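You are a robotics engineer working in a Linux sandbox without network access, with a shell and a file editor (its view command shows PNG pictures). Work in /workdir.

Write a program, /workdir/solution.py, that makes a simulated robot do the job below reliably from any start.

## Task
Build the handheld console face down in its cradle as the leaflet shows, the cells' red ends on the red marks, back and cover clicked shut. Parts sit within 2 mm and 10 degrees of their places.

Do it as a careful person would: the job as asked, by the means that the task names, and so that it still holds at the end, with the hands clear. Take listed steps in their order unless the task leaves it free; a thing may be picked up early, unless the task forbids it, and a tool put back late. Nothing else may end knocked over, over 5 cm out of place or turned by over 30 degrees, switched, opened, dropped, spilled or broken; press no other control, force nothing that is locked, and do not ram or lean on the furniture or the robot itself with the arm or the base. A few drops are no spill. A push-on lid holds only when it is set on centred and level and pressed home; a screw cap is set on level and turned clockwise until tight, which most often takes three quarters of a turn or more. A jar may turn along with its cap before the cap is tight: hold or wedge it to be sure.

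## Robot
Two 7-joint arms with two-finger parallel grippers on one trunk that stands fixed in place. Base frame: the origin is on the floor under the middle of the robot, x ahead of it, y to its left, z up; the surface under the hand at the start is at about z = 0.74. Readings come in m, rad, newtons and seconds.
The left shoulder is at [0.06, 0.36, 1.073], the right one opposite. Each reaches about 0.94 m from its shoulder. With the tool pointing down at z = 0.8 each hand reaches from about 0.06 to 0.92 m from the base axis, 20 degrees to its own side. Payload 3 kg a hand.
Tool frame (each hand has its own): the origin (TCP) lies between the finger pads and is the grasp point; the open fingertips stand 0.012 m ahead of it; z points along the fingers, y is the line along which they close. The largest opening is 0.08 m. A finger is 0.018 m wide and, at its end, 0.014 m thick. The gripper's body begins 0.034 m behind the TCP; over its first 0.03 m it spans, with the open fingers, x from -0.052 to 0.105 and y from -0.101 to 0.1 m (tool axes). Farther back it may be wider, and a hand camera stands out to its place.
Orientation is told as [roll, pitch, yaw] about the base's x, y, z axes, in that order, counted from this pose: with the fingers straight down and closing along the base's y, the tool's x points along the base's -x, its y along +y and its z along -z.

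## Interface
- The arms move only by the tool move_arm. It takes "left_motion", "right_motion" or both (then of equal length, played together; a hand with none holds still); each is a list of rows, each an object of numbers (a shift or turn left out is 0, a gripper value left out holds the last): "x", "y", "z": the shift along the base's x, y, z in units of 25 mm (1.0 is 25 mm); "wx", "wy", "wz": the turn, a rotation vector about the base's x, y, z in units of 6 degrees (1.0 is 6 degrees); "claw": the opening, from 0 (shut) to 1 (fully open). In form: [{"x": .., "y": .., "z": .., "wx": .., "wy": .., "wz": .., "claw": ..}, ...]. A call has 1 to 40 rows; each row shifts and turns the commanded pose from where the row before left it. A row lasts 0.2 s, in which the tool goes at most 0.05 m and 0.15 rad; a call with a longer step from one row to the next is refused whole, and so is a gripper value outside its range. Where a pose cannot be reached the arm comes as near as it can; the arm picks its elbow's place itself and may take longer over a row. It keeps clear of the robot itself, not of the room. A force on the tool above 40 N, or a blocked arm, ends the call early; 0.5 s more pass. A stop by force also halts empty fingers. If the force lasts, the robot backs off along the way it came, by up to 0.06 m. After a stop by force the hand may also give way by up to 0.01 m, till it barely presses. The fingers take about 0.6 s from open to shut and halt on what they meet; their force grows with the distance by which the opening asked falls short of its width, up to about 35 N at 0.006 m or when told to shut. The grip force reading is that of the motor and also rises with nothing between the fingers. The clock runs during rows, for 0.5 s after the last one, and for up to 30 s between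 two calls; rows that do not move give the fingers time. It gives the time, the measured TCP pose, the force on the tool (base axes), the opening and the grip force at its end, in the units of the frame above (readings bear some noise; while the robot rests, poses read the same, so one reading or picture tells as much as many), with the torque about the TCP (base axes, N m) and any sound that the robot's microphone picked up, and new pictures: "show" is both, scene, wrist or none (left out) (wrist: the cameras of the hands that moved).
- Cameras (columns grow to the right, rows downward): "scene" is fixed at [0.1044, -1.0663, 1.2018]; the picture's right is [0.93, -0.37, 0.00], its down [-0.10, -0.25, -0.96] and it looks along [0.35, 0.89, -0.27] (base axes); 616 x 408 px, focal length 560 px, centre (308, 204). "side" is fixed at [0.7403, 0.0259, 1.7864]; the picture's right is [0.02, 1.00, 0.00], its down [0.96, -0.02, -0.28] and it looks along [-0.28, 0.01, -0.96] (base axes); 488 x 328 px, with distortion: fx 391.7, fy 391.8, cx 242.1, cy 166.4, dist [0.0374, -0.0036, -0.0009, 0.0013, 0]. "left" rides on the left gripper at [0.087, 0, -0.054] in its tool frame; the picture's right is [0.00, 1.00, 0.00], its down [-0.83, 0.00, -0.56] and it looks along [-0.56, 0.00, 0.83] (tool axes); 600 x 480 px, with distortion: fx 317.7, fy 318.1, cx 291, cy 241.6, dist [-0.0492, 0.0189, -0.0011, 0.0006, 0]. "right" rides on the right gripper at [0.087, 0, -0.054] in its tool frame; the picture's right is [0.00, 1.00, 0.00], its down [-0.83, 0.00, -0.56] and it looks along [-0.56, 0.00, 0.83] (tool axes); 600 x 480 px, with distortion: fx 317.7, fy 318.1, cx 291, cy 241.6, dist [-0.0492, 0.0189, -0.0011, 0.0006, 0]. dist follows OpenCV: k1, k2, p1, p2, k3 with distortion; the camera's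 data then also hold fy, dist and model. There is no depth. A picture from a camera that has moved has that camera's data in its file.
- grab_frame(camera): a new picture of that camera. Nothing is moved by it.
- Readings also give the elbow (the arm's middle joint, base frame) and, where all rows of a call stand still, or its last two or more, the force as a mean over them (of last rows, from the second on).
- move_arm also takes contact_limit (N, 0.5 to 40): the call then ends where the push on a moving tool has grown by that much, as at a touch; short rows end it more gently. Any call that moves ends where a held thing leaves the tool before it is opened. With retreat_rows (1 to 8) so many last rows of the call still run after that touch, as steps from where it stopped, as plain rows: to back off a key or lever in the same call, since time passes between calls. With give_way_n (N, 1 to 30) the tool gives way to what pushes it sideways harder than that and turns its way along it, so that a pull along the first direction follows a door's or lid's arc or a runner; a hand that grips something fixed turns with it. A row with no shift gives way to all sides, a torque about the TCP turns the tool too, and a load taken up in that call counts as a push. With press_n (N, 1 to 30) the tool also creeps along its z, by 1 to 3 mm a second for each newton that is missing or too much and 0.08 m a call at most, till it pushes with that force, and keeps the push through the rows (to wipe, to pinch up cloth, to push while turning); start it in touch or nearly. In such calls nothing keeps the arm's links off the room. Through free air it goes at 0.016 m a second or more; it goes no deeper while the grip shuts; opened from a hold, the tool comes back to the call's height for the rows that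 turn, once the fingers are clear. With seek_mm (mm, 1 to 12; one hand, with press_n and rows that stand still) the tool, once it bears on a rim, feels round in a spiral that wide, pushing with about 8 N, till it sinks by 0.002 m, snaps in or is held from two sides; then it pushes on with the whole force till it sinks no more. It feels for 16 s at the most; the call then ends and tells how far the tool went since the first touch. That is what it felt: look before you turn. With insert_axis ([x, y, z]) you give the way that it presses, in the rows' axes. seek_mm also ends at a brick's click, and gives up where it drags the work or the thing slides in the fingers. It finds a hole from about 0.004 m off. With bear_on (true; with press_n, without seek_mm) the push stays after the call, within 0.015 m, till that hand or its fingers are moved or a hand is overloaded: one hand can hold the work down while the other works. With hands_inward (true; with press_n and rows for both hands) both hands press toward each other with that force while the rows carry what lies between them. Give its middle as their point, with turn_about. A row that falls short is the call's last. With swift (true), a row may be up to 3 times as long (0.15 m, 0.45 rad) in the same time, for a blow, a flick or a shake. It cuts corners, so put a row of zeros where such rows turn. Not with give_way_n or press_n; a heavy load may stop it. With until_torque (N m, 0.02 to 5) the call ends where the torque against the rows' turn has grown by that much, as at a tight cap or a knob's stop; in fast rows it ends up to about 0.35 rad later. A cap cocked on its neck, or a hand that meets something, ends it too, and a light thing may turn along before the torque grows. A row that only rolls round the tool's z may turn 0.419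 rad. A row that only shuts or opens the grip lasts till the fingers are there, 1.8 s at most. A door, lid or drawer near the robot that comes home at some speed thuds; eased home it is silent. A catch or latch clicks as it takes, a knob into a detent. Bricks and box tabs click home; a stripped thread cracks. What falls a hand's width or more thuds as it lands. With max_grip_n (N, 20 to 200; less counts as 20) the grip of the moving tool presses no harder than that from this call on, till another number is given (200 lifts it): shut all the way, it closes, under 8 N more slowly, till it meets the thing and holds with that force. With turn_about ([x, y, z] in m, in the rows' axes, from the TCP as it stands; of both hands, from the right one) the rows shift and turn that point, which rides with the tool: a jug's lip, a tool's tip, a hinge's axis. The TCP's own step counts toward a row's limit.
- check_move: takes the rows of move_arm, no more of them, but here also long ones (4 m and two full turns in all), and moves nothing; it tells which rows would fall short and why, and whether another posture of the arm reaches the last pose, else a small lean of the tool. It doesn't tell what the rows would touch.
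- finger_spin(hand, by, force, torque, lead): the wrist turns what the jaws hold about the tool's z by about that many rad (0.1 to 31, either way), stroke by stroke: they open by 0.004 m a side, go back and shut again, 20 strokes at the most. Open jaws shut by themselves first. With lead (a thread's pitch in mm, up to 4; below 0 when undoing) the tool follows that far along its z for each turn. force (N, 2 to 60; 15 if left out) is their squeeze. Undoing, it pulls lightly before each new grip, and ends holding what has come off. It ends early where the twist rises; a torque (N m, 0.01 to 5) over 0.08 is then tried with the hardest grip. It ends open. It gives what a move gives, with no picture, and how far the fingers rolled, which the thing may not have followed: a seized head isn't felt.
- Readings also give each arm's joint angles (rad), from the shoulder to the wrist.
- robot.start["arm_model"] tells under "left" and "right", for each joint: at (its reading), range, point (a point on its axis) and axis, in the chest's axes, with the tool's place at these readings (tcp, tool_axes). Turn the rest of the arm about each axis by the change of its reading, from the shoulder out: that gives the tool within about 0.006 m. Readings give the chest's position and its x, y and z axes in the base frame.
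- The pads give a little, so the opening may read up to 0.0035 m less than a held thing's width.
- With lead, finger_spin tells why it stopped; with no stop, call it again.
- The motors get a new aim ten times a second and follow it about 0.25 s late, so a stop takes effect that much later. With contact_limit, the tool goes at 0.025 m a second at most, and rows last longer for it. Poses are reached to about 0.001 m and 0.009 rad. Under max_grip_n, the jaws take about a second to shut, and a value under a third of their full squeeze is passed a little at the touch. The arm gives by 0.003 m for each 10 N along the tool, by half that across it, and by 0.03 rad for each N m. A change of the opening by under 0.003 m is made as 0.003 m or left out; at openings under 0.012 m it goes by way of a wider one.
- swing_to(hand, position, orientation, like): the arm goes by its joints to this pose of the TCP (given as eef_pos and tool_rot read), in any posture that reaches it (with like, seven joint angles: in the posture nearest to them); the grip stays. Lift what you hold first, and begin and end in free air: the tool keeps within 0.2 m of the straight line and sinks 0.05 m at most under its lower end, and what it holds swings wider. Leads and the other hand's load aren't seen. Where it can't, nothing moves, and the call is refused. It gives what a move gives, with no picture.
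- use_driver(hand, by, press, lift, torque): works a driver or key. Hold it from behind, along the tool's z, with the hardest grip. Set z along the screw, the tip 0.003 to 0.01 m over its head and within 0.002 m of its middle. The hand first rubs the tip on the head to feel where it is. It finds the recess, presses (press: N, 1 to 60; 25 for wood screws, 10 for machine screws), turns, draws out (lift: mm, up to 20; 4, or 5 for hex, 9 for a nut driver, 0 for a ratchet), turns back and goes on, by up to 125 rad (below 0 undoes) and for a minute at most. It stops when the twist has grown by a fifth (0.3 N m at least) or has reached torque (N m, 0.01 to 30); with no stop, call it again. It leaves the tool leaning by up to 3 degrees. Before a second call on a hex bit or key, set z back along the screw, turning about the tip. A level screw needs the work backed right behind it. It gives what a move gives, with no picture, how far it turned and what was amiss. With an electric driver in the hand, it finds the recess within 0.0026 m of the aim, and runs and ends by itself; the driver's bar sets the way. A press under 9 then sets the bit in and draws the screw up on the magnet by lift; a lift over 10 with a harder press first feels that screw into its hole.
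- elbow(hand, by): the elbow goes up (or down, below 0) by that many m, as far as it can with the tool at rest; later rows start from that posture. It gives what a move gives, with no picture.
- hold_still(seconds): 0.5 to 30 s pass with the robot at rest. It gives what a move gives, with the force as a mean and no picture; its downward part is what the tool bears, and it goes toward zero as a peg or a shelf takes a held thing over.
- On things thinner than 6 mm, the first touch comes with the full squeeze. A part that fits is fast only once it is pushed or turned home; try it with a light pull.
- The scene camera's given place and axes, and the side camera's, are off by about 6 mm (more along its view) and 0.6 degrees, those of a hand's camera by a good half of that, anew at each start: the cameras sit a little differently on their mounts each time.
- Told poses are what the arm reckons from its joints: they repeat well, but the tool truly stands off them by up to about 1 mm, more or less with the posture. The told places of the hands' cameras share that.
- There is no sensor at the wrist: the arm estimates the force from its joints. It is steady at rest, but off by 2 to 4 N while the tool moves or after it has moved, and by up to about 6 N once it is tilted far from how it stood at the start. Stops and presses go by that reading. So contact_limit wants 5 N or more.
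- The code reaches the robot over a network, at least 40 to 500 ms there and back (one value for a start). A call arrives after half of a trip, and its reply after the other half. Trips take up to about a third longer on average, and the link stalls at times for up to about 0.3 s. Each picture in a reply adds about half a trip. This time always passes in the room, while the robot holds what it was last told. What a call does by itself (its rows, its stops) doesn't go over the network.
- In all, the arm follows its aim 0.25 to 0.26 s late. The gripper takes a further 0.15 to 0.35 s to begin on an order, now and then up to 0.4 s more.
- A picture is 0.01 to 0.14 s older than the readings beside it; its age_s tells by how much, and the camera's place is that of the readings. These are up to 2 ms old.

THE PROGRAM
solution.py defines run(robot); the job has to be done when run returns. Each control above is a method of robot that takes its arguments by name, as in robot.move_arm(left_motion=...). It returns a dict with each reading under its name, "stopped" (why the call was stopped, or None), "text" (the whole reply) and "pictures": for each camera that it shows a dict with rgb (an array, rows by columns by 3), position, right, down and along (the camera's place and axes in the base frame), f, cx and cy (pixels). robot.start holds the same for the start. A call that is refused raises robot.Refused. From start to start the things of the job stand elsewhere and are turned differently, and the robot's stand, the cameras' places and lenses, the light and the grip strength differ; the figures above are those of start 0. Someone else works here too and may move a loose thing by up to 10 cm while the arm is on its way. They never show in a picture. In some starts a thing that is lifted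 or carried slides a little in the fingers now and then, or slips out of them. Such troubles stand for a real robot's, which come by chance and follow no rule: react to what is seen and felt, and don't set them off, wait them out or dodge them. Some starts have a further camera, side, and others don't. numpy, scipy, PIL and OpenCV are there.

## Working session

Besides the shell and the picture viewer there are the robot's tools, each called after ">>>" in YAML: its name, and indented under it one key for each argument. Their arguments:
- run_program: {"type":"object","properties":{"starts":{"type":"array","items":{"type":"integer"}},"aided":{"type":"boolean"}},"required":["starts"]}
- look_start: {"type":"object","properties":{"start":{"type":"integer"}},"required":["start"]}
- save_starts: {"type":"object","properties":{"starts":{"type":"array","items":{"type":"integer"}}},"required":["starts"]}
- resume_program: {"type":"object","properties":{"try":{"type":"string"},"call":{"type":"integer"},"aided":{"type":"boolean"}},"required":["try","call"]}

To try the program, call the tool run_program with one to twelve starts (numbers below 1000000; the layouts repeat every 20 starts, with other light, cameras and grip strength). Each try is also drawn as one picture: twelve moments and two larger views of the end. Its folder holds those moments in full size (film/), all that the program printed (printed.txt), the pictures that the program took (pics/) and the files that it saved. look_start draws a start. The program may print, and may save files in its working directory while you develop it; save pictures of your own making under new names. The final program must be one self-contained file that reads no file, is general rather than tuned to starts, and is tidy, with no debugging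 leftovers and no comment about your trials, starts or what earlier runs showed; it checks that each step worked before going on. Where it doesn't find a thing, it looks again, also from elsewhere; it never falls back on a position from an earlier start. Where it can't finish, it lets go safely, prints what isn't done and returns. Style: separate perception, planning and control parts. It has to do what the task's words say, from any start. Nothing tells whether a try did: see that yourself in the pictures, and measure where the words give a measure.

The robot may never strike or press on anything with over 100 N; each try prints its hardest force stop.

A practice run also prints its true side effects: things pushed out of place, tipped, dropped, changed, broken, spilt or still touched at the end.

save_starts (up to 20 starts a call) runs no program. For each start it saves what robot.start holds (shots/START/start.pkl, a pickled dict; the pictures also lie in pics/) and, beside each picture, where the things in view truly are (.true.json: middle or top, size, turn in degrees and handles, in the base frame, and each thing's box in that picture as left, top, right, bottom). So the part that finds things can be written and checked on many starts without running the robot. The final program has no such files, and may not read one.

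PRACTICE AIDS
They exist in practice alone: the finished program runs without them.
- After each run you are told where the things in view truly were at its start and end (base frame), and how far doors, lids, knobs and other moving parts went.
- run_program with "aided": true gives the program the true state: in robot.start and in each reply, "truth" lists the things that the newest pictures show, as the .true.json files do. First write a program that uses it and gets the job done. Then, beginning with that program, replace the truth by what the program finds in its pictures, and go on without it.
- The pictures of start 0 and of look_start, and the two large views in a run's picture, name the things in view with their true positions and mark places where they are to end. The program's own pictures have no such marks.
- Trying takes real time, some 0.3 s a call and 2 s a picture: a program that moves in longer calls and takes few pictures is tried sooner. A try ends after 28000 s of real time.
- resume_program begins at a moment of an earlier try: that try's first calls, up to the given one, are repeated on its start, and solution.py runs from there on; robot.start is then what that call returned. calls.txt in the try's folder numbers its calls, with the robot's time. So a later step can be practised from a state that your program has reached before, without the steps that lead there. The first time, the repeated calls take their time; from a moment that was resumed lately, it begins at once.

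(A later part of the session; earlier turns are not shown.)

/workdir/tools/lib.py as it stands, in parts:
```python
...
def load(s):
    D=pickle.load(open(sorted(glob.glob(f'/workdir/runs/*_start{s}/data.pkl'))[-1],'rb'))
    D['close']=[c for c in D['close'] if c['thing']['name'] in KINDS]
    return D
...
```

```bash
cd /workdir; cat exp/e2.py exp/e3.py exp/e4.py exp/common.py
```

```text
def run(robot):
    L,R=Arm(robot,'left'),Arm(robot,'right')
    g=shell_guess(robot); park(L)
    S=calib(R,g,'cal_right.pkl'); K=kit(); placed=[]
    for part,idx in zip(K[:10],(0,1,0,1,0,0,0,0,0,1)):
        pose=true_pose(robot,part,idx)
        if part.name=='blue key':
            travel(R,looking(pose[:3,3],150,0,20),look=True); v=R.view(); u=v.project(carry(pose,(0,0,10))).astype(int); c=v.rgb[u[1],u[0]]
            blue=0 if c[2]>c[0] else 1; pose=true_pose(robot,part,blue)
        if part.name=='red key': pose=true_pose(robot,part,1-blue)
        if 'shoulder' in part.name:
            V=[]
            for pitch in (34,0): travel(R,looking(pose[:3,3],130,0,pitch),look=True,opening=80); V.append(R.view())
            f=[fit(V,part.shape,pose@turn(EZ,a),stiffness((3,3,1,.3,.3,5)),blockers=floorclip(pose)) for a in(0,180)]
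            print('shoulder ways',[round(x[1],2) for x in f]); pose=pose@turn(EZ,180*(f[1][1]>f[0][1]))
        gr,held=pick(R,part,pose,ground(S),S,placed,force=20 if 'pad' in part.name else None)
        if R.opening<5: continue
        put(R,part,gr,held,S,placed); placed+=part.shape.placed(S@part.seat)
def run(robot):
    L,R=Arm(robot,'left'),Arm(robot,'right')
    g=shell_guess(robot); park(L); V=[]
    def raw(rows,tag,T,look=True):
        R.play([dict(zip(('x','y','z','wx','wy','wz'),np.r_[np.array(r[:3])/25,np.array(list(r[3:])+[0]*(6-len(r)))/6].tolist())) if not isinstance(r,dict) else r for r in rows],look)
        cam=''
        if look:
            v=R.view(); S,sh=fit([v],SHELL,g,stiffness((3,3,3,.1,.1,.3)),(6,4,3,2,2,2)); V.append(S); cam=tw(V[0],S)[:3]
            told=1000*np.array(R.reply['pictures']['right']['position'])-(v.hand@LENS)[:3,3]
            cam='shell %s told %s'%(cam,told)
        print('%-10s'%tag,tw(T,R.pose),cam)
    T=hand_pose(carry(g,(0,0,45)),90)
    R.move(UP(T,40),T,opening=60)
    raw([{}],'still',T); raw([{}]*3,'still',T)
    raw([{'claw':0.2},{},{}],'claw',T); raw([{'claw':0.27},{},{}],'claw',T); raw([{'claw':0.8},{},{}],'claw',T)
    for name,d in (('+x',(3,0,0)),('-x',(-3,0,0)),('+y',(0,3,0)),('-y',(0,-3,0)),('+z',(0,0,3)),('-z',(0,0,-3)),('+x',(3,0,0)),('-x',(-3,0,0)),('+y',(0,3,0)),('-y',(0,-3,0))):
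        raw([d,-np.array(d),{}],'from '+name,T); raw([{}],'  still',T,False)
    for i in range(8):
        T=shifted(T,(0.25,0,0)); raw([(0.25,0,2),(0,0,-2),{}],'x+.25 up2',T,False)
    for i in range(8):
        T=shifted(T,(0,0.25,0)); raw([(0,0.25,2),(0,0,-2),{}],'y+.25 up2',T,False)
    for i in range(8):
        T=shifted(T,(-0.25,0,0)); raw([(-0.25,0,0,0,0,1),(0,0,0,0,0,-1),{}],'x-.25 yaw',T,False)
    for i in range(8):
        T=shifted(T,(0,-0.25,0)); raw([(0,-0.25,0),{}],'y-.25',T,False)
def run(robot):
    L,R=Arm(robot,'left'),Arm(robot,'right')
    g=shell_guess(robot); park(L)
    S=calib(R,g); K=kit(); part=K[0]; pose=true_pose(robot,part,1); c=carry(pose,(0,0,5)); V=[]
    travel(R,looking(c,130,0,34),opening=80,look=True); V.append(R.view())
    R.move(hand_pose(c+[0,0,35]),look=True); V.append(R.view())
    R.move(looking(c,130,80,0),look=True); V.append(R.view())
    pose,share=fit(V,part.shape,pose,stiffness((5,5,3,.3,.3,.01)),(8,6,4,3,2,2),floorclip(pose)); print(pose[:3,3],share)
    top=Shape([disc(0,0,6.5,(8,10))],0.6); log=[]
    def see(tag):
        v=R.view(); log.append((tag,v.rgb,v.hand,v.opening,R.mount))
        p,sh=fit([v],top,pose,stiffness((3,3,.01,.01,.01,.01)),(8,6,4,3,2,2))
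        print('  %-8s'%tag,'hand',tw(T,R.pose)[:3],'part',tw(pose,p)[:3],'%.2f'%sh,'w %.1f'%R.opening,'F',R.force.round(1))
        snap(v,[(top,p)],c,14,tag); return p
    for depth,force,dx in((2.2,200,0),(2.2,20,0),(5,20,0),(5,200,0),(1.5,20,0),(1.0,20,0),(2.2,20,2),(2.2,20,5)):
        print('depth',depth,'force',force,'dx',dx)
        T=hand_pose(carry(pose,(0,0,10-depth+TIP))+[dx,0,0])
        R.move(UP(T,10),opening=24,rest=3); R.move(T,step=4); R.move(UP(T,2),T,look=True); see('open')
        R.grip(0,look=True,max_grip_n=force); see('shut')
        R.move(UP(T,6),step=4); R.move(T,step=3,look=True); see('back')
        R.grip(24,look=True); pose=see('let go')
    pickle.dump(log,open('log.pkl','wb'))
SHELL=Shape(front_shell_solids(),1.5)
ROUGH=Shape([box(40,80,(0,2.5)),box((-12,28),29,(0,2.5),'print'),box((-40,-37.5),80,(0,13.5)),box(40,(77.5,80),(0,13.5)),box(40,(-77.5,-80),(0,13.5))],2)
def shell_guess(robot):
    c=truth(robot,'circuit board')[0]['centre']; return level(c[0]*1000+45,c[1]*1000-230,760)
def park(arm):
    s=1 if arm.side=='left' else -1
    arm.move(shifted(arm.aim,[0,0,max(0,900-arm.aim[2,3])]),hand_pose((400,s*500,1000)),step=45)
def calib(arm,shell,save=None):
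    s=1 if arm.side=='left' else -1
    V=[]
    for yaw,pitch,d in((0,34,200),(0,0,170),(-75,0,170),(60*(-s),30,180),(75,0,170),(0,-12,160)):
        if s*yaw>70: yaw=s*55
        arm.move(looking(carry(shell,(0,0,5)),d,yaw,pitch),opening=80,look=True,step=45); V.append(arm.view())
    keep=[v.smooth for v in V]
    for v in V: q=v.smooth; v.smooth=np.repeat((200*(q[...,0]-q[...,2])/(q.sum(2)+20))[...,None],3,2)
    pose,mount=calibrate(V,ROUGH,shell,arm.mount,(20,20,16,12,8,6,4))
    for v,k in zip(V,keep): v.smooth=k
    pose,mount=calibrate(V,SHELL,pose,mount,(4,3,3,2,2,2))
    print(arm.side,'shell',tw(shell,pose),'mount',tw(LENS,mount))
    p2,m2=calibrate(V,SHELL,pose,mount,(4,3,3,2,2,2),1.0)
    print('   with fingers: shell',tw(shell,p2),'mount',tw(LENS,m2))
    arm.mount=mount
    if save: pickle.dump(([(v.rgb,v.hand,v.opening) for v in V],pose,mount),open(save,'wb'))
    return pose
def touch(arm,pose,depth,tag,origin,limit=5):
    arm.move(pose); hit=not arm.move(shifted(pose,[0,0,-depth]),contact_limit=limit,step=1.5,rest=0); rep(arm,tag,origin)
    arm.move(pose)
NAMES={'key':'round key','cross':'cross key','shoulder':'shoulder key','strip':'start key strip','loud':'loudspeaker','screen':'screen module','pad':'rubber pad','circuit':'circuit board','back':'back shell','cell':'penlight cell','cover':'cell cover'}
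def true_pose(robot,part,index=0,turnby=0):
    key=[k for k in NAMES if k in part.name][-1]
    t=sorted(truth(robot,NAMES[key]),key=lambda t:t['centre'][1])[index]
    c=np.array(t['centre'])*1000
    return level(c[0],c[1],c[2]-part.height/2,t['yaw']+90+turnby)
def reach_ok(side,hand):
    w=carry(hand,(0,0,-207))-SHOULDER[side]; z=hand[:3,2]; a=w@z
    if np.hypot(np.linalg.norm(w-a*z)-88,a)>708: return False
    x,y,_=hand[:3,3]-SHOULDER[side]
    return abs(swing_of(side,hand)-np.degrees(np.arctan2(y,x))-MIDDLE_SWING[side])<150
UP=lambda pose,dz: shifted(pose,(0,0,dz))
IMS=[]
def snap(v,items,P,half,text):
    IMS.append(label(draw(v,items,P,half,300),text)); grid(IMS,6,'snap.png')
def travel(arm,target,z=850,**k):
    a=arm.aim; pts=[]
    if np.linalg.norm((a-target)[:2,3])>60 :
        if a[2,3]<z: pts.append(UP(a,z-a[2,3]))
        if target[2,3]<z: pts.append(UP(target,z-target[2,3]))
    return arm.move(*pts,target,**k)
def floorclip(pose): return [box(2000,2000,(0,(754 if pose[2,3]>750 else 740)+1.3))]
def settle(arm,target,tol=0.22,tries=5,look=False):
    for i in range(tries):
        e=twist_between(arm.pose,target)
        if abs(e[:3]).max()<tol and np.degrees(abs(e[3:]).max())<0.3: break
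        arm.move(UP(target,2),target)
    print('   settle',i,tw(target,arm.pose))
def pick(arm,part,pose,solids,S,placed,only=None,deep=0.0,force=None):
    seat=S@part.seat
    G=seating_grasps(part,seat,Site(solids+placed,seat[:3,3]))
    if only: G=[g for g in G if only(g)]
    opts=[(g.cost+0.004*abs(wrap(yaw_of(pose@turn(EZ,360*k/part.turns)@g.hand@DOWN)))+0.002*abs(wrap(yaw_of(seat@g.hand@DOWN))),i,k) for i,g in enumerate(G[:40]) for k in range(part.turns)
          if reach_ok(arm.side,seat@g.hand) and reach_ok(arm.side,pose@turn(EZ,360*k/part.turns)@g.hand)]
    _,i,k=min(opts); g=G[i]; pose=pose@turn(EZ,360*k/part.turns); g.hand=UP(g.hand,-deep); g.drop+=deep
    yaw=yaw_of(pose@g.hand@DOWN); c=carry(pose,(0,0,part.height/2)); V=[]
    print(part.name,'grasp yaw %.0f at seat %.0f tilt %.0f drop %.1f'%(yaw,yaw_of(seat@g.hand@DOWN),tilt_of(g.hand@DOWN),g.drop))
    opening=min(80,g.width+14)
    travel(arm,looking(c,120+part.shape.radius,yaw,34),opening=80,look=True); V.append(arm.view())
    arm.move(UP(pose@g.hand,22),look=True); V.append(arm.view())
    p0=pose; pose,share=fit(V,part.shape,pose,stiffness((5,5,3,.3,.3,.01 if part.turns==ROUND else 5)),(8,6,4,3,2,2),floorclip(pose))
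    print('   found',tw(p0,pose),'share %.2f'%share); snap(V[1],[(part.shape,pose)],c,part.shape.radius+6,part.name)
    pose=level(*pose[:3,3],yaw_of(pose))
    hand=pose@g.hand
    arm.move(UP(hand,10),opening=opening,rest=3)
    if not arm.move(hand,step=2.5,contact_limit=6): rep(arm,'   descent stopped')
    settle(arm,hand)
    arm.grip(0,look=True,**({'max_grip_n':force} if force else {})); rep(arm,'   gripped'); v=arm.view()
    p1,share=fit([v],part.shape,pose,stiffness((2,2,.03,.3,.3,.01 if part.turns==ROUND else 5)),(6,4,3,2,2),floorclip(pose))
    print('   in grip',tw(pose,p1),'share %.2f'%share); snap(v,[(part.shape,p1)],c,part.shape.radius+10,'gripped')
    held=inverse(v.hand)@p1; print('   held at',carry(held,(0,0,part.height)))
    arm.move(UP(arm.aim,15),step=8)
    return g,held
def sight(arm,part,held,S,placed,tag):
    v=arm.view(); p=v.hand@held
    p1,share=fit([v],part.shape,p,stiffness((2,2,.03,.3,.3,.01 if part.turns==ROUND else 5)),(4,3,2,2))
    S1,s2=fit([v],SHELL,S,stiffness((1,1,.3,.05,.05,.3)),(4,3,2,2),placed+part.shape.placed(p1))
    seat=S1@part.seat
    if part.turns==ROUND: p1=p1@turn(EZ,wrap(yaw_of(seat)-yaw_of(p1))) 
    print('   %s: slid'%tag,tw(p,p1),'%.2f'%share,'shell',tw(S,S1),'%.2f'%s2,'off seat',tw(seat,p1))
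    snap(v,[(part.shape,p1)],p1[:3,3],part.shape.radius+10,tag)
    return inverse(v.hand)@p1,S1
def put(arm,part,g,held,S,placed,offset=(0,0,0),release=True):
    seat=S@part.seat
    travel(arm,UP(seat@inverse(held) if part.turns!=ROUND else seat@g.hand,max(g.drop+6,14)),look=True,step=28)
    held,S1=sight(arm,part,held,S,placed,'hover')
    def aimed():
        want=shifted(S1@part.seat,np.add(offset,(0,0,g.drop))); t=want@inverse(held)
        t=level(0,0,0,yaw_of(t@inverse(seat@g.hand)))@seat@g.hand
        return shifted(t,want[:3,3]-(t@held)[:3,3])
    target=aimed()
    settle(arm,UP(target,5))
    ok=arm.move(target,step=1.5,contact_limit=6,look=True); rep(arm,'   down',target[:3,3])
    held,S1=sight(arm,part,held,S,placed,'down')
    target=aimed()
    if ok: settle(arm,target)
    if not release: return target
    arm.grip(g.release); rep(arm,'   let go',target[:3,3])
    return check(arm,part,S,placed)
def check(arm,part,S,placed):
    seat=S@part.seat; yaw=yaw_of(arm.aim@DOWN); V=[]
    arm.move(UP(arm.aim,18),step=10)
    arm.move(UP(arm.aim,8),opening=80,look=True,rest=3); V.append(arm.view())
    arm.move(looking(seat[:3,3],110+part.shape.radius,yaw,30),look=True); V.append(arm.view())
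    p,share=fit(V,part.shape,seat,stiffness((2,2,3,10,10,.01 if part.turns==ROUND else 5)),(8,6,4,3,2,2),[s for s in SHELL.placed(S)]+placed)
    print('   SEATED',tw(seat,p),'%.2f'%share)
    for v in V: snap(v,[],seat[:3,3]+[0,0,5],part.shape.radius+10,'after')
    return p
def ground(S): return [box(2000,2000,(0,740)),box(155,360,(0,754)).moved(level(S[0,3]-30,S[1,3],0))]+SHELL.placed(S)
```

```bash
cd /workdir && cat tools/lib.py tools/t4.py tools/p1.py tools/t2.py tools/k1.py
```

```text
import sys,glob,pickle,time
sys.path.insert(0,'/workdir/src')
from dev_kit import *
ST=[6,18,21,22,23,27,28,29,31,32,33,34,35,37]
KINDS=('round key','cross key','shoulder key','start key strip','loudspeaker','screen module','rubber pad','circuit board','back shell','penlight cell','cell cover')
def load(s):
    D=pickle.load(open(sorted(glob.glob(f'/workdir/runs/*_start{s}/data.pkl'))[-1],'rb'))
    D['close']=[c for c in D['close'] if c['thing']['name'] in KINDS]
    return D
KIND={'blue key':'round key','red key':'round key','cross key':'cross key','left shoulder key':'shoulder key','start key strip':'start key strip','loudspeaker':'loudspeaker','screen':'screen module','teal pad':'rubber pad','purple pad':'rubber pad','circuit board':'circuit board','back shell':'back shell','near cell':'penlight cell','cover':'cell cover'}
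KIT={p.name:p for p in kit()}
def cal(): return pickle.load(open('/workdir/data/cal.pkl','rb'))
def spots_of(v,part,S,_=None): return Bench(S).spots(v,part)
def screens(S): return None
from lib import *
from multiprocessing import Pool
C=cal(); only=sys.argv[1].split(',') if len(sys.argv)>1 else None
def one(s):
    D=load(s); out=[]
    for k,c in enumerate(D['close']):
        if only and not any(o in c['thing']['name'] for o in only): continue
        side=c['views'][0]['side']; S,m,mat=C[s,side]; V=[unpack(d,m,mat) for d in c['views']]
        P=1000*np.array(c['thing']['centre'])
        T=[[t for t in d['truth'] if t['name']==c['thing']['name'] and np.linalg.norm(1000*np.array(t['centre'])-P)<3] for d in c['views']]
        if not all(T): continue
        best=None
        for name,kind in KIND.items():
            if kind!=c['thing']['name']: continue
            sp=[min(spots_of(v,KIT[name],S,screens(S))or[None],key=lambda p:p and np.linalg.norm(p.middle-P)) for v in V]
            if all(sp) and np.linalg.norm(sp[0].middle[:2]-P[:2])<15: best=name,sp
        if best is None: out.append((s,k,c['thing']['name'],None)); continue
        name,sp=best; t0=time.time()
        F=locate(V,[p.outline for p in sp],KIT[name],sp[0].middle,[PROJECT_BOARD.moved(S)])
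        out.append((s,k,name,F,c['thing'],time.time()-t0,[p.doubt for p in sp],S[:3,3]-D['S'][:3,3]))
    return out
R=sum(Pool(2).map(one,ST),[]); pickle.dump(R,open('/workdir/data/loc.pkl','wb'))
for name in KIND:
    rows=[]
    for r in R:
        if r[2]!=name or r[3] is None: continue
        s,k,_,F,t,dt,do,off=r; part=KIT[name]; w,su,p=F[0]; e=carry(p,part.middle)-1000*np.array(t['centre'])-off
        rival=[f for f in F[1:] if min(gap_between(p@way,f[2])[1] for way in part.ways)>15]
        gap=w-rival[0][0] if rival else 9
        rows.append(np.r_[e,su,w,dt])
        dtilt=tilt_of(p)-t.get('tilt',0)
        if np.linalg.norm(e)>2 or abs(dtilt)>4 or (gap<0.3 and name!="cross key") or su<0.42: print('  ',name,s,k,e.round(1),'tilt',round(tilt_of(p)),t.get('tilt',0),'sup %.2f w %.2f gap %.2f'%(su,w,gap),round(tilt_of(rival[0][2])) if rival else '')
    if rows: print(name,len(rows),*np.percentile(rows,[0,50,100],0).T.round(2))
print([r for r in R if r[3] is None])
from lib import *
import json
from multiprocessing import Pool
C=cal(); R=pickle.load(open('/workdir/data/loc.pkl','rb')); order=kit()
def desc(P,T,final):
    h=P.pose@T.grasp; g=P.bench.shell@T.goal; return f'{T.side[0]} w{T.hold.width} o{T.opening-T.hold.width:.0f} lean{tilt_of(h@DOWN):.0f}>{tilt_of(g@T.grasp@DOWN):.0f} drop{T.drop:.1f}'+('' if final else f' tilt{tilt_of(P.pose):.0f}>{tilt_of(g):.0f}')
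def plan(B,part,pose,side='right'):
    out=''
    for k in range(4):
        t0=time.time(); P=Planner(B,part,pose,side,B.boxes)
        T=next(P.seatings(5 if "pad" in part.name else 1.5),None) if tilt_of(pose)<5 else None
        if T: return out+'SEAT '+desc(P,T,1)+' %.0fs'%(time.time()-t0)
        for place in free_places(B,SHOULDER):
            T=next(P.restagings(place),None)
            if T: break
        if not T: return out+'NONE'
        out+='['+desc(P,T,0)+' %.0fs] '%(time.time()-t0); pose=B.shell@T.goal; side=T.side
        if tilt_of(pose)<45: pose=level(*pose[:2,3],B.shell[2,3]-6,yaw_of(pose))
        else:
            pose=flattened(part,pose)[0]; pose=shifted(pose,(B.shell[2,3]-6-carry(pose,part.skin)[:,2].min())*EZ)
    return out
def one(s):
    D=load(s); out=[]
    for r in R:
        if r[0]!=s or not r[3]: continue
        c=D['close'][r[1]]; side=c['views'][0]['side']; S,m,mat=C[s,side]; B=Bench(S); part=[p for p in order if p.name==r[2]][0]; B.seated=order[:order.index(part)]
        if s not in(6,22) and tilt_of(r[3][0].pose)<5: continue
        for d in D['survey']: B.note(unpack(d,*C[s,d['side']][1:]))
        B.note(unpack(c['views'][0],m,mat),part.shape.placed(r[3][0].pose))
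        out.append(f'{s} {r[2]}: '+plan(B,part,r[3][0].pose,side))
    return out
if __name__=='__main__':
    for o in sum(Pool(2).map(one,ST,1),[]): print(o)
from lib import *
C=cal()
for s in ST:
    D=load(s); V=[(unpack(d,*C[s,d['side']][1:]),C[s,d['side']][0],d['truth']) for d in D['survey']]; t0=time.time(); out=''
    for name,kind in KIND.items():
        good=[];bad=[]
        for v,S,T in V:
            for sp in spots_of(v,KIT[name],S,screens(S)):
                near=min([(np.linalg.norm(1000*np.array(t['centre'][:2])-sp.middle[:2]),t['name']) for t in T if 'centre' in t and t['name']!='handheld project board']+[(999,'')])
                (good if near[1]==kind and near[0]<12 else bad).append((sp.doubt,near,sp))
        g=min([x[0] for x in good]+[9]); b=min(bad+[(9,(0,''),None)],key=lambda x:x[0])
        if g>0.45 or b[0]<g+0.15: out+=f' [{name} {g:.2f} n{len(good)} vs {b[0]:.2f} {b[1][1] if b[1][0]<40 else (b[2].middle-S[:3,3])[:2].round() if b[2] else ""}]'
    print(s,'%.1fs'%(time.time()-t0),out)
from lib import *
C={}
for s in ST:
    D=load(s); t0=time.time()
    sc,S0=spot_shell(unpack(D['over'][0]),760); out=f'{s} {sc:.2f}'
    for side in('right','left'):
        V=[unpack(d) for d in D['cal'][side]]
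        S,m,w=shell_and_mount(V,S0,LENS)
        C[s,side]=(S,m,mat_colour(V[0],S)); out+=f' | {tw(D["S"],S)[[0,1,2,5]]} {supports(V,FRONT_SHELL,[S])[0]:.2f} {w:.2f} {tw(LENS,m)[:3].round(1)}'
    print(out,'%.1fs'%(time.time()-t0))
pickle.dump(C,open('/workdir/data/cal.pkl','wb'))
```

```bash
cd /workdir && ls runs/010_start5 runs/008_start5 && cat runs/008_start5/printed.txt | head -90; python3 -c "
import json,glob
f=sorted(glob.glob('shots/5/pics/*side*.true.json')+glob.glob('shots/5/pics/*scene*.true.json'))
print(f)
for t in json.load(open(f[0])) if isinstance(json.load(open(f[0])),list) else json.load(open(f[0])).items(): print(t)
"
```

```text
runs/008_start5:
cal_right.pkl
calls.txt
film
film.png
pics
printed.txt
snap.png
solution.py

runs/010_start5:
calls.txt
film
film.png
log.pkl
pics
printed.txt
snap.png
solution.py
right shell [-0.33 -0.38  0.11 -0.1   0.02 -0.24] mount [ 0.01 -0.29  0.91 -0.04 -0.07  0.27]
   with fingers: shell [-0.33 -0.39  0.17 -0.1   0.04 -0.26] mount [-0.   -0.29  0.84 -0.04 -0.06  0.28]
blue key grasp yaw -1 at seat -45 tilt 0 drop 0.7
   found [-0.23 -0.34  0.05 -0.03 -0.04  0.  ] share 0.39
   settle 3 [-0.17 -0.06 -0.05  0.    0.   -0.26]
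   gripped t 37.9 [500.5  -3.4 774. ] F [0.6 0.3 2. ] w 11.80 37.1  
   in grip [ 1.19 -0.07  0.    0.05  0.    0.  ] share 0.28
   held at [-1.46  0.03  9.95]
   hover: slid [-0.02 -0.06  0.    0.   -0.04 -0.4 ] 0.30 shell [-0.19 -0.15  0.23 -0.04 -0.01 -0.01] 0.43 off seat [ 1.05 -1.63 13.23  0.22 -0.14  0.  ]
   settle 4 [ 0.26  0.14  0.23  0.26 -0.02 -0.09]
   down t 50.7 [-0.04  0.24  0.03] F [ 0.9 -0.8  2.2] w 11.80 37.9  
   down: slid [ 0.09 -0.02  0.   -0.01 -0.04  0.11] 0.24 shell [-0.71  0.46  0.26 -0.02 -0.02  0.11] 0.28 off seat [ 0.67 -0.36  0.68  0.21 -0.2   0.  ]
   settle 4 [ 0.27 -0.59  0.08 -0.1  -0.06 -0.16]
   let go t 58.6 [-0.63  0.91  0.28] F [-0.9 -0.6  0.9] w 16.80 0.5  
   SEATED [-1.47 -0.1   0.02 -2.16 -0.76 -0.  ] 0.65
red key grasp yaw -1 at seat 90 tilt 7 drop 7.4
   found [-0.23 -0.11  0.29 -0.   -0.08  0.  ] share 0.57
   settle 4 [0.22 0.18 0.   0.12 0.41 0.1 ]
   gripped t 81.2 [ 422.5 -167.9  774.2] F [ 1.6 -0.1  1. ] w 11.50 38.0  
   in grip [ 1.6  -0.09  0.    0.05 -0.03  0.  ] share 0.33
   held at [-1.71 -0.26 10.17]
   hover: slid [0.04 0.03 0.   0.07 0.03 0.44] 0.36 shell [-0.06  0.14  0.19  0.01 -0.   -0.05] 0.10 off seat [-0.42  2.05 14.01  0.63  0.14 -0.  ]
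   settle 4 [-0.33  0.    0.41 -0.19  0.21 -0.06]
   down t 96.1 [-0.03  0.4  -0.09] F [ 0.7 -0.3 -0.3] w 11.50 37.2  
   down: slid [-0.03  0.02  0.    0.07  0.02  0.06] 0.27 shell [-0.08 -0.12  0.12  0.    0.01 -0.03] 0.08 off seat [-0.03  0.73  7.39  0.69  0.18 -0.  ]
   settle 4 [ 0.58 -0.02 -0.11 -0.19  0.15 -0.02]
   let go t 104.0 [-0.62  0.58 -0.01] F [ 0.7 -2.2  0.1] w 16.60 0.1  
   SEATED [ 0.86  0.43 -0.45 -0.96 -6.26  0.02] 0.14
cross key grasp yaw 10 at seat -53 tilt 0 drop 8.2
   found [-0.05 -0.38 -0.09  0.   -0.09  0.67] share 0.49
   settle 4 [-0.05 -0.22  0.39  0.02 -0.11 -0.17]
   gripped t 127.2 [403.9 -97.3 773.9] F [ 0.7 -2.3 -0.4] w 26.40 37.8  
   in grip [ 1.11  0.15  0.    0.01 -0.04  2.09] share 0.10
   held at [-1.16 -0.09  9.99]
   hover: slid [ 0.42 -0.23 -0.   -0.04  0.12  1.13] 0.17 shell [-0.05 -0.04  0.17 -0.    0.01  0.24] 0.16 off seat [-0.15 -0.53 13.74  0.05  0.03  1.15]
   settle 4 [ 0.14  0.06  0.44 -0.17  0.06  0.16]
   down t 140.7 [0.14 0.06 5.44] F [-0.5 -3.4  2.4] w 26.40 38.0 stopped in row 4 (right hand): the force on the tool changed by as much as was asked; the commanded pose now lies on the row's line, as far along as the tool got ["stopped in row 4 (right hand): the force on the tool changed by as much as was asked; the commanded pose now lies on the row's line, as far along as the tool got"]
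   down: slid [ 0.11 -0.09  0.   -0.09  0.03  0.88] 0.19 shell [ 0.02  0.03  0.17  0.01 -0.    0.3 ] 0.15 off seat [ 0.05 -0.21 13.66 -0.36 -0.03  1.  ]
   let go t 142.5 [ 0.01 -0.13  5.56] F [-0.4 -2.2  2.2] w 31.20 0.0  
   SEATED [ 1.7  -0.38 -0.86 -3.6  -2.53 -0.01] 0.77
shoulder ways [np.float64(0.38), np.float64(0.34)]
left shoulder key grasp yaw 178 at seat 90 tilt 0 drop 0.0
   found [ 0.4  -0.16  0.96  0.02 -0.08 -0.42] share 0.37
   settle 4 [-0.4  -1.74  0.24  0.11 -0.12 -0.08]
   gripped t 173.8 [507.9 113.1 773.6] F [ 0.7 -2.   0.1] w 7.70 37.5  
   in grip [-0.46 -0.78  0.    0.01 -0.    0.34] share 0.04
   held at [-0.01 -0.95  8.64]
   hover: slid [ 0.07 -0.26 -0.   -0.   -0.02 -0.1 ] 0.09 shell [-0.    0.02  0.31  0.04 -0.   -0.06] 0.11 off seat [-0.54 -2.04 13.92 -0.08 -0.06  0.31]
SHORT 5.634475438356534 0.2828807787407241 : [-1.8, -1.5, 6.9]
right_wrist_torque: [-0.08, -0.13, 0.18]
right_gripper_width: 0.0077
right_gripper_force: 38.1
right_joint angles: [0.419, 0.84, 0.236, 1.58, -0.262, 0.752, -0.794]
right_elbow: [0.3159, -0.2252, 1.2241]
right joints allow a turn about the tool's z of: [3.491, -3.142]
chest position: [-0.0003, 0.0001, 1.073]
chest axes: [[1.0, 0.0, 0.0002], [0.0, 1.0, 0.0], [-0.0002, 0.0, 1.0]]
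   settle 4 [ 0.86 -0.72  2.92  0.1  -0.14 -0.43]
   down t 187.9 [ 0.46 -0.62  8.12] F [-0.5 -1.3  0.7] w 7.70 37.9 stopped in row 4 (right hand): the force on the tool changed by as much as was asked; the commanded pose now lies on the row's line, as far along as the tool got ["stopped in row 4 (right hand): the force on the tool changed by as much as was asked; the commanded pose now lies on the row's line, as far along as the tool got"]
   down: slid [-0.11  0.94  0.   -0.   -0.01 -1.04] 0.14 shell [-0.17  0.11  0.01 -0.02  0.   -0.01] 0.10 off seat [ 0.6   0.16  8.47 -0.06 -0.18 -1.49]
   let go t 189.7 [-1.26  0.71  7.67] F [ 0.2  0.4 -0.3] w 12.70 0.1  
   SEATED [ 0.16 -1.16  0.81 -3.85 -4.98 -1.35] 0.12
shoulder ways [np.float64(0.51), np.float64(0.41)]
Traceback (most recent call last):
  File "solution.py", line 808, in run
    gr,held=pick(R,part,pose,ground(S),S,placed,force=20 if 'pad' in part.name else None)
            ~~~~^^^^^^^^^^^^^^^^^^^^^^^^^^^^^^^^^^^^^^^^^^^^^^^^^^^^^^^^^^^^^^^^^^^^^^^^^
  File "solution.py", line 736, in pick
    _,i,k=min(opts); g=G[i]; pose=pose@turn(EZ,360*k/part.turns); g.hand=UP(g.hand,-deep); g.drop+=deep
          ~~~^^^^^^
ValueError: min() iterable argument is empty
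['shots/5/pics/000_scene.true.json', 'shots/5/pics/000_side.true.json']
('time_s', 0.0)
('things', [{'name': 'cross key', 'centre': [0.404, -0.097, 0.759], 'size': [0.028, 0.028, 0.01], 'yaw': -27.0, 'tilt': 0, 'foot_top_z': [0.754, 0.764], 'box': [298, 270, 315, 282]}, {'name': 'round key', 'centre': [0.424, -0.168, 0.759], 'size': [0.013, 0.013, 0.01], 'yaw': -1.0, 'tilt': 0, 'foot_top_z': [0.754, 0.764], 'box': [332, 287, 341, 296]}, {'name': 'round key', 'centre': [0.501, -0.003, 0.759], 'size': [0.013, 0.013, 0.01], 'yaw': 59.0, 'tilt': 0, 'foot_top_z': [0.754, 0.764], 'box': [330, 244, 337, 251]}, {'name': 'start key strip', 'centre': [0.467, -0.389, 0.745], 'size': [0.032, 0.009, 0.01], 'yaw': 116.0, 'tilt': 0, 'foot_top_z': [0.74, 0.75], 'box': [438, 362, 466, 381]}, {'name': 'shoulder key', 'centre': [0.508, 0.115, 0.759], 'size': [0.031, 0.009, 0.01], 'yaw': -2.0, 'tilt': 0, 'foot_top_z': [0.754, 0.764], 'box': [305, 224, 319, 231]}, {'name': 'shoulder key', 'centre': [0.467, -0.097, 0.759], 'size': [0.031, 0.009, 0.01], 'yaw': 93.0, 'tilt': 0, 'foot_top_z': [0.754, 0.764], 'box': [334, 263, 347, 275]}, {'name': 'rubber pad', 'centre': [0.572, -0.189, 0.764], 'size': [0.034, 0.033, 0.004], 'yaw': -90.0, 'tilt': 0, 'foot_top_z': [0.762, 0.766], 'box': [410, 271, 440, 284]}, {'name': 'rubber pad', 'centre': [0.572, -0.289, 0.764], 'size': [0.034, 0.033, 0.004], 'yaw': -90.0, 'tilt': 0, 'foot_top_z': [0.762, 0.766], 'box': [450, 297, 484, 313]}, {'name': 'screen module', 'centre': [0.657, -0.199, 0.764], 'size': [0.062, 0.044, 0.006], 'yaw': -90.0, 'tilt': 0, 'foot_top_z': [0.761, 0.767], 'box': [448, 259, 495, 282]}, {'name': 'loudspeaker', 'centre': [0.69, -0.111, 0.758], 'size': [0.018, 0.018, 0.008], 'yaw': -167.0, 'tilt': 0, 'foot_top_z': [0.754, 0.762], 'box':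 [448, 248, 458, 256]}, {'name': 'circuit board', 'centre': [0.542, 0.221, 0.767], 'size': [0.144, 0.062, 0.009], 'yaw': -90.0, 'tilt': 0, 'foot_top_z': [0.763, 0.772], 'box': [282, 199, 332, 221]}, {'name': 'back shell', 'centre': [0.647, 0.221, 0.765], 'size': [0.16, 0.08, 0.023], 'yaw': -90.0, 'tilt': 0, 'foot_top_z': [0.754, 0.777], 'box': [318, 193, 379, 219]}, {'name': 'penlight cell', 'centre': [0.446, 0.166, 0.766], 'size': [0.05, 0.014, 0.014], 'yaw': -90.0, 'tilt': 6, 'foot_top_z': [0.758, 0.774], 'box': [268, 214, 282, 228]}, {'name': 'penlight cell', 'centre': [0.446, 0.076, 0.766], 'size': [0.05, 0.014, 0.014], 'yaw': -90.0, 'tilt': 6, 'foot_top_z': [0.758, 0.774], 'box': [283, 227, 299, 242]}, {'name': 'cell cover', 'centre': [0.42, 0.348, 0.761], 'size': [0.064, 0.044, 0.018], 'yaw': -29.0, 'tilt': 19, 'foot_top_z': [0.74, 0.782], 'box': [223, 195, 254, 209]}, {'name': 'front shell', 'centre': [0.587, -0.009, 0.77], 'size': [0.16, 0.08, 0.02], 'yaw': -90.0, 'tilt': 0, 'foot_top_z': [0.76, 0.78], 'box': [338, 219, 417, 259]}])
```

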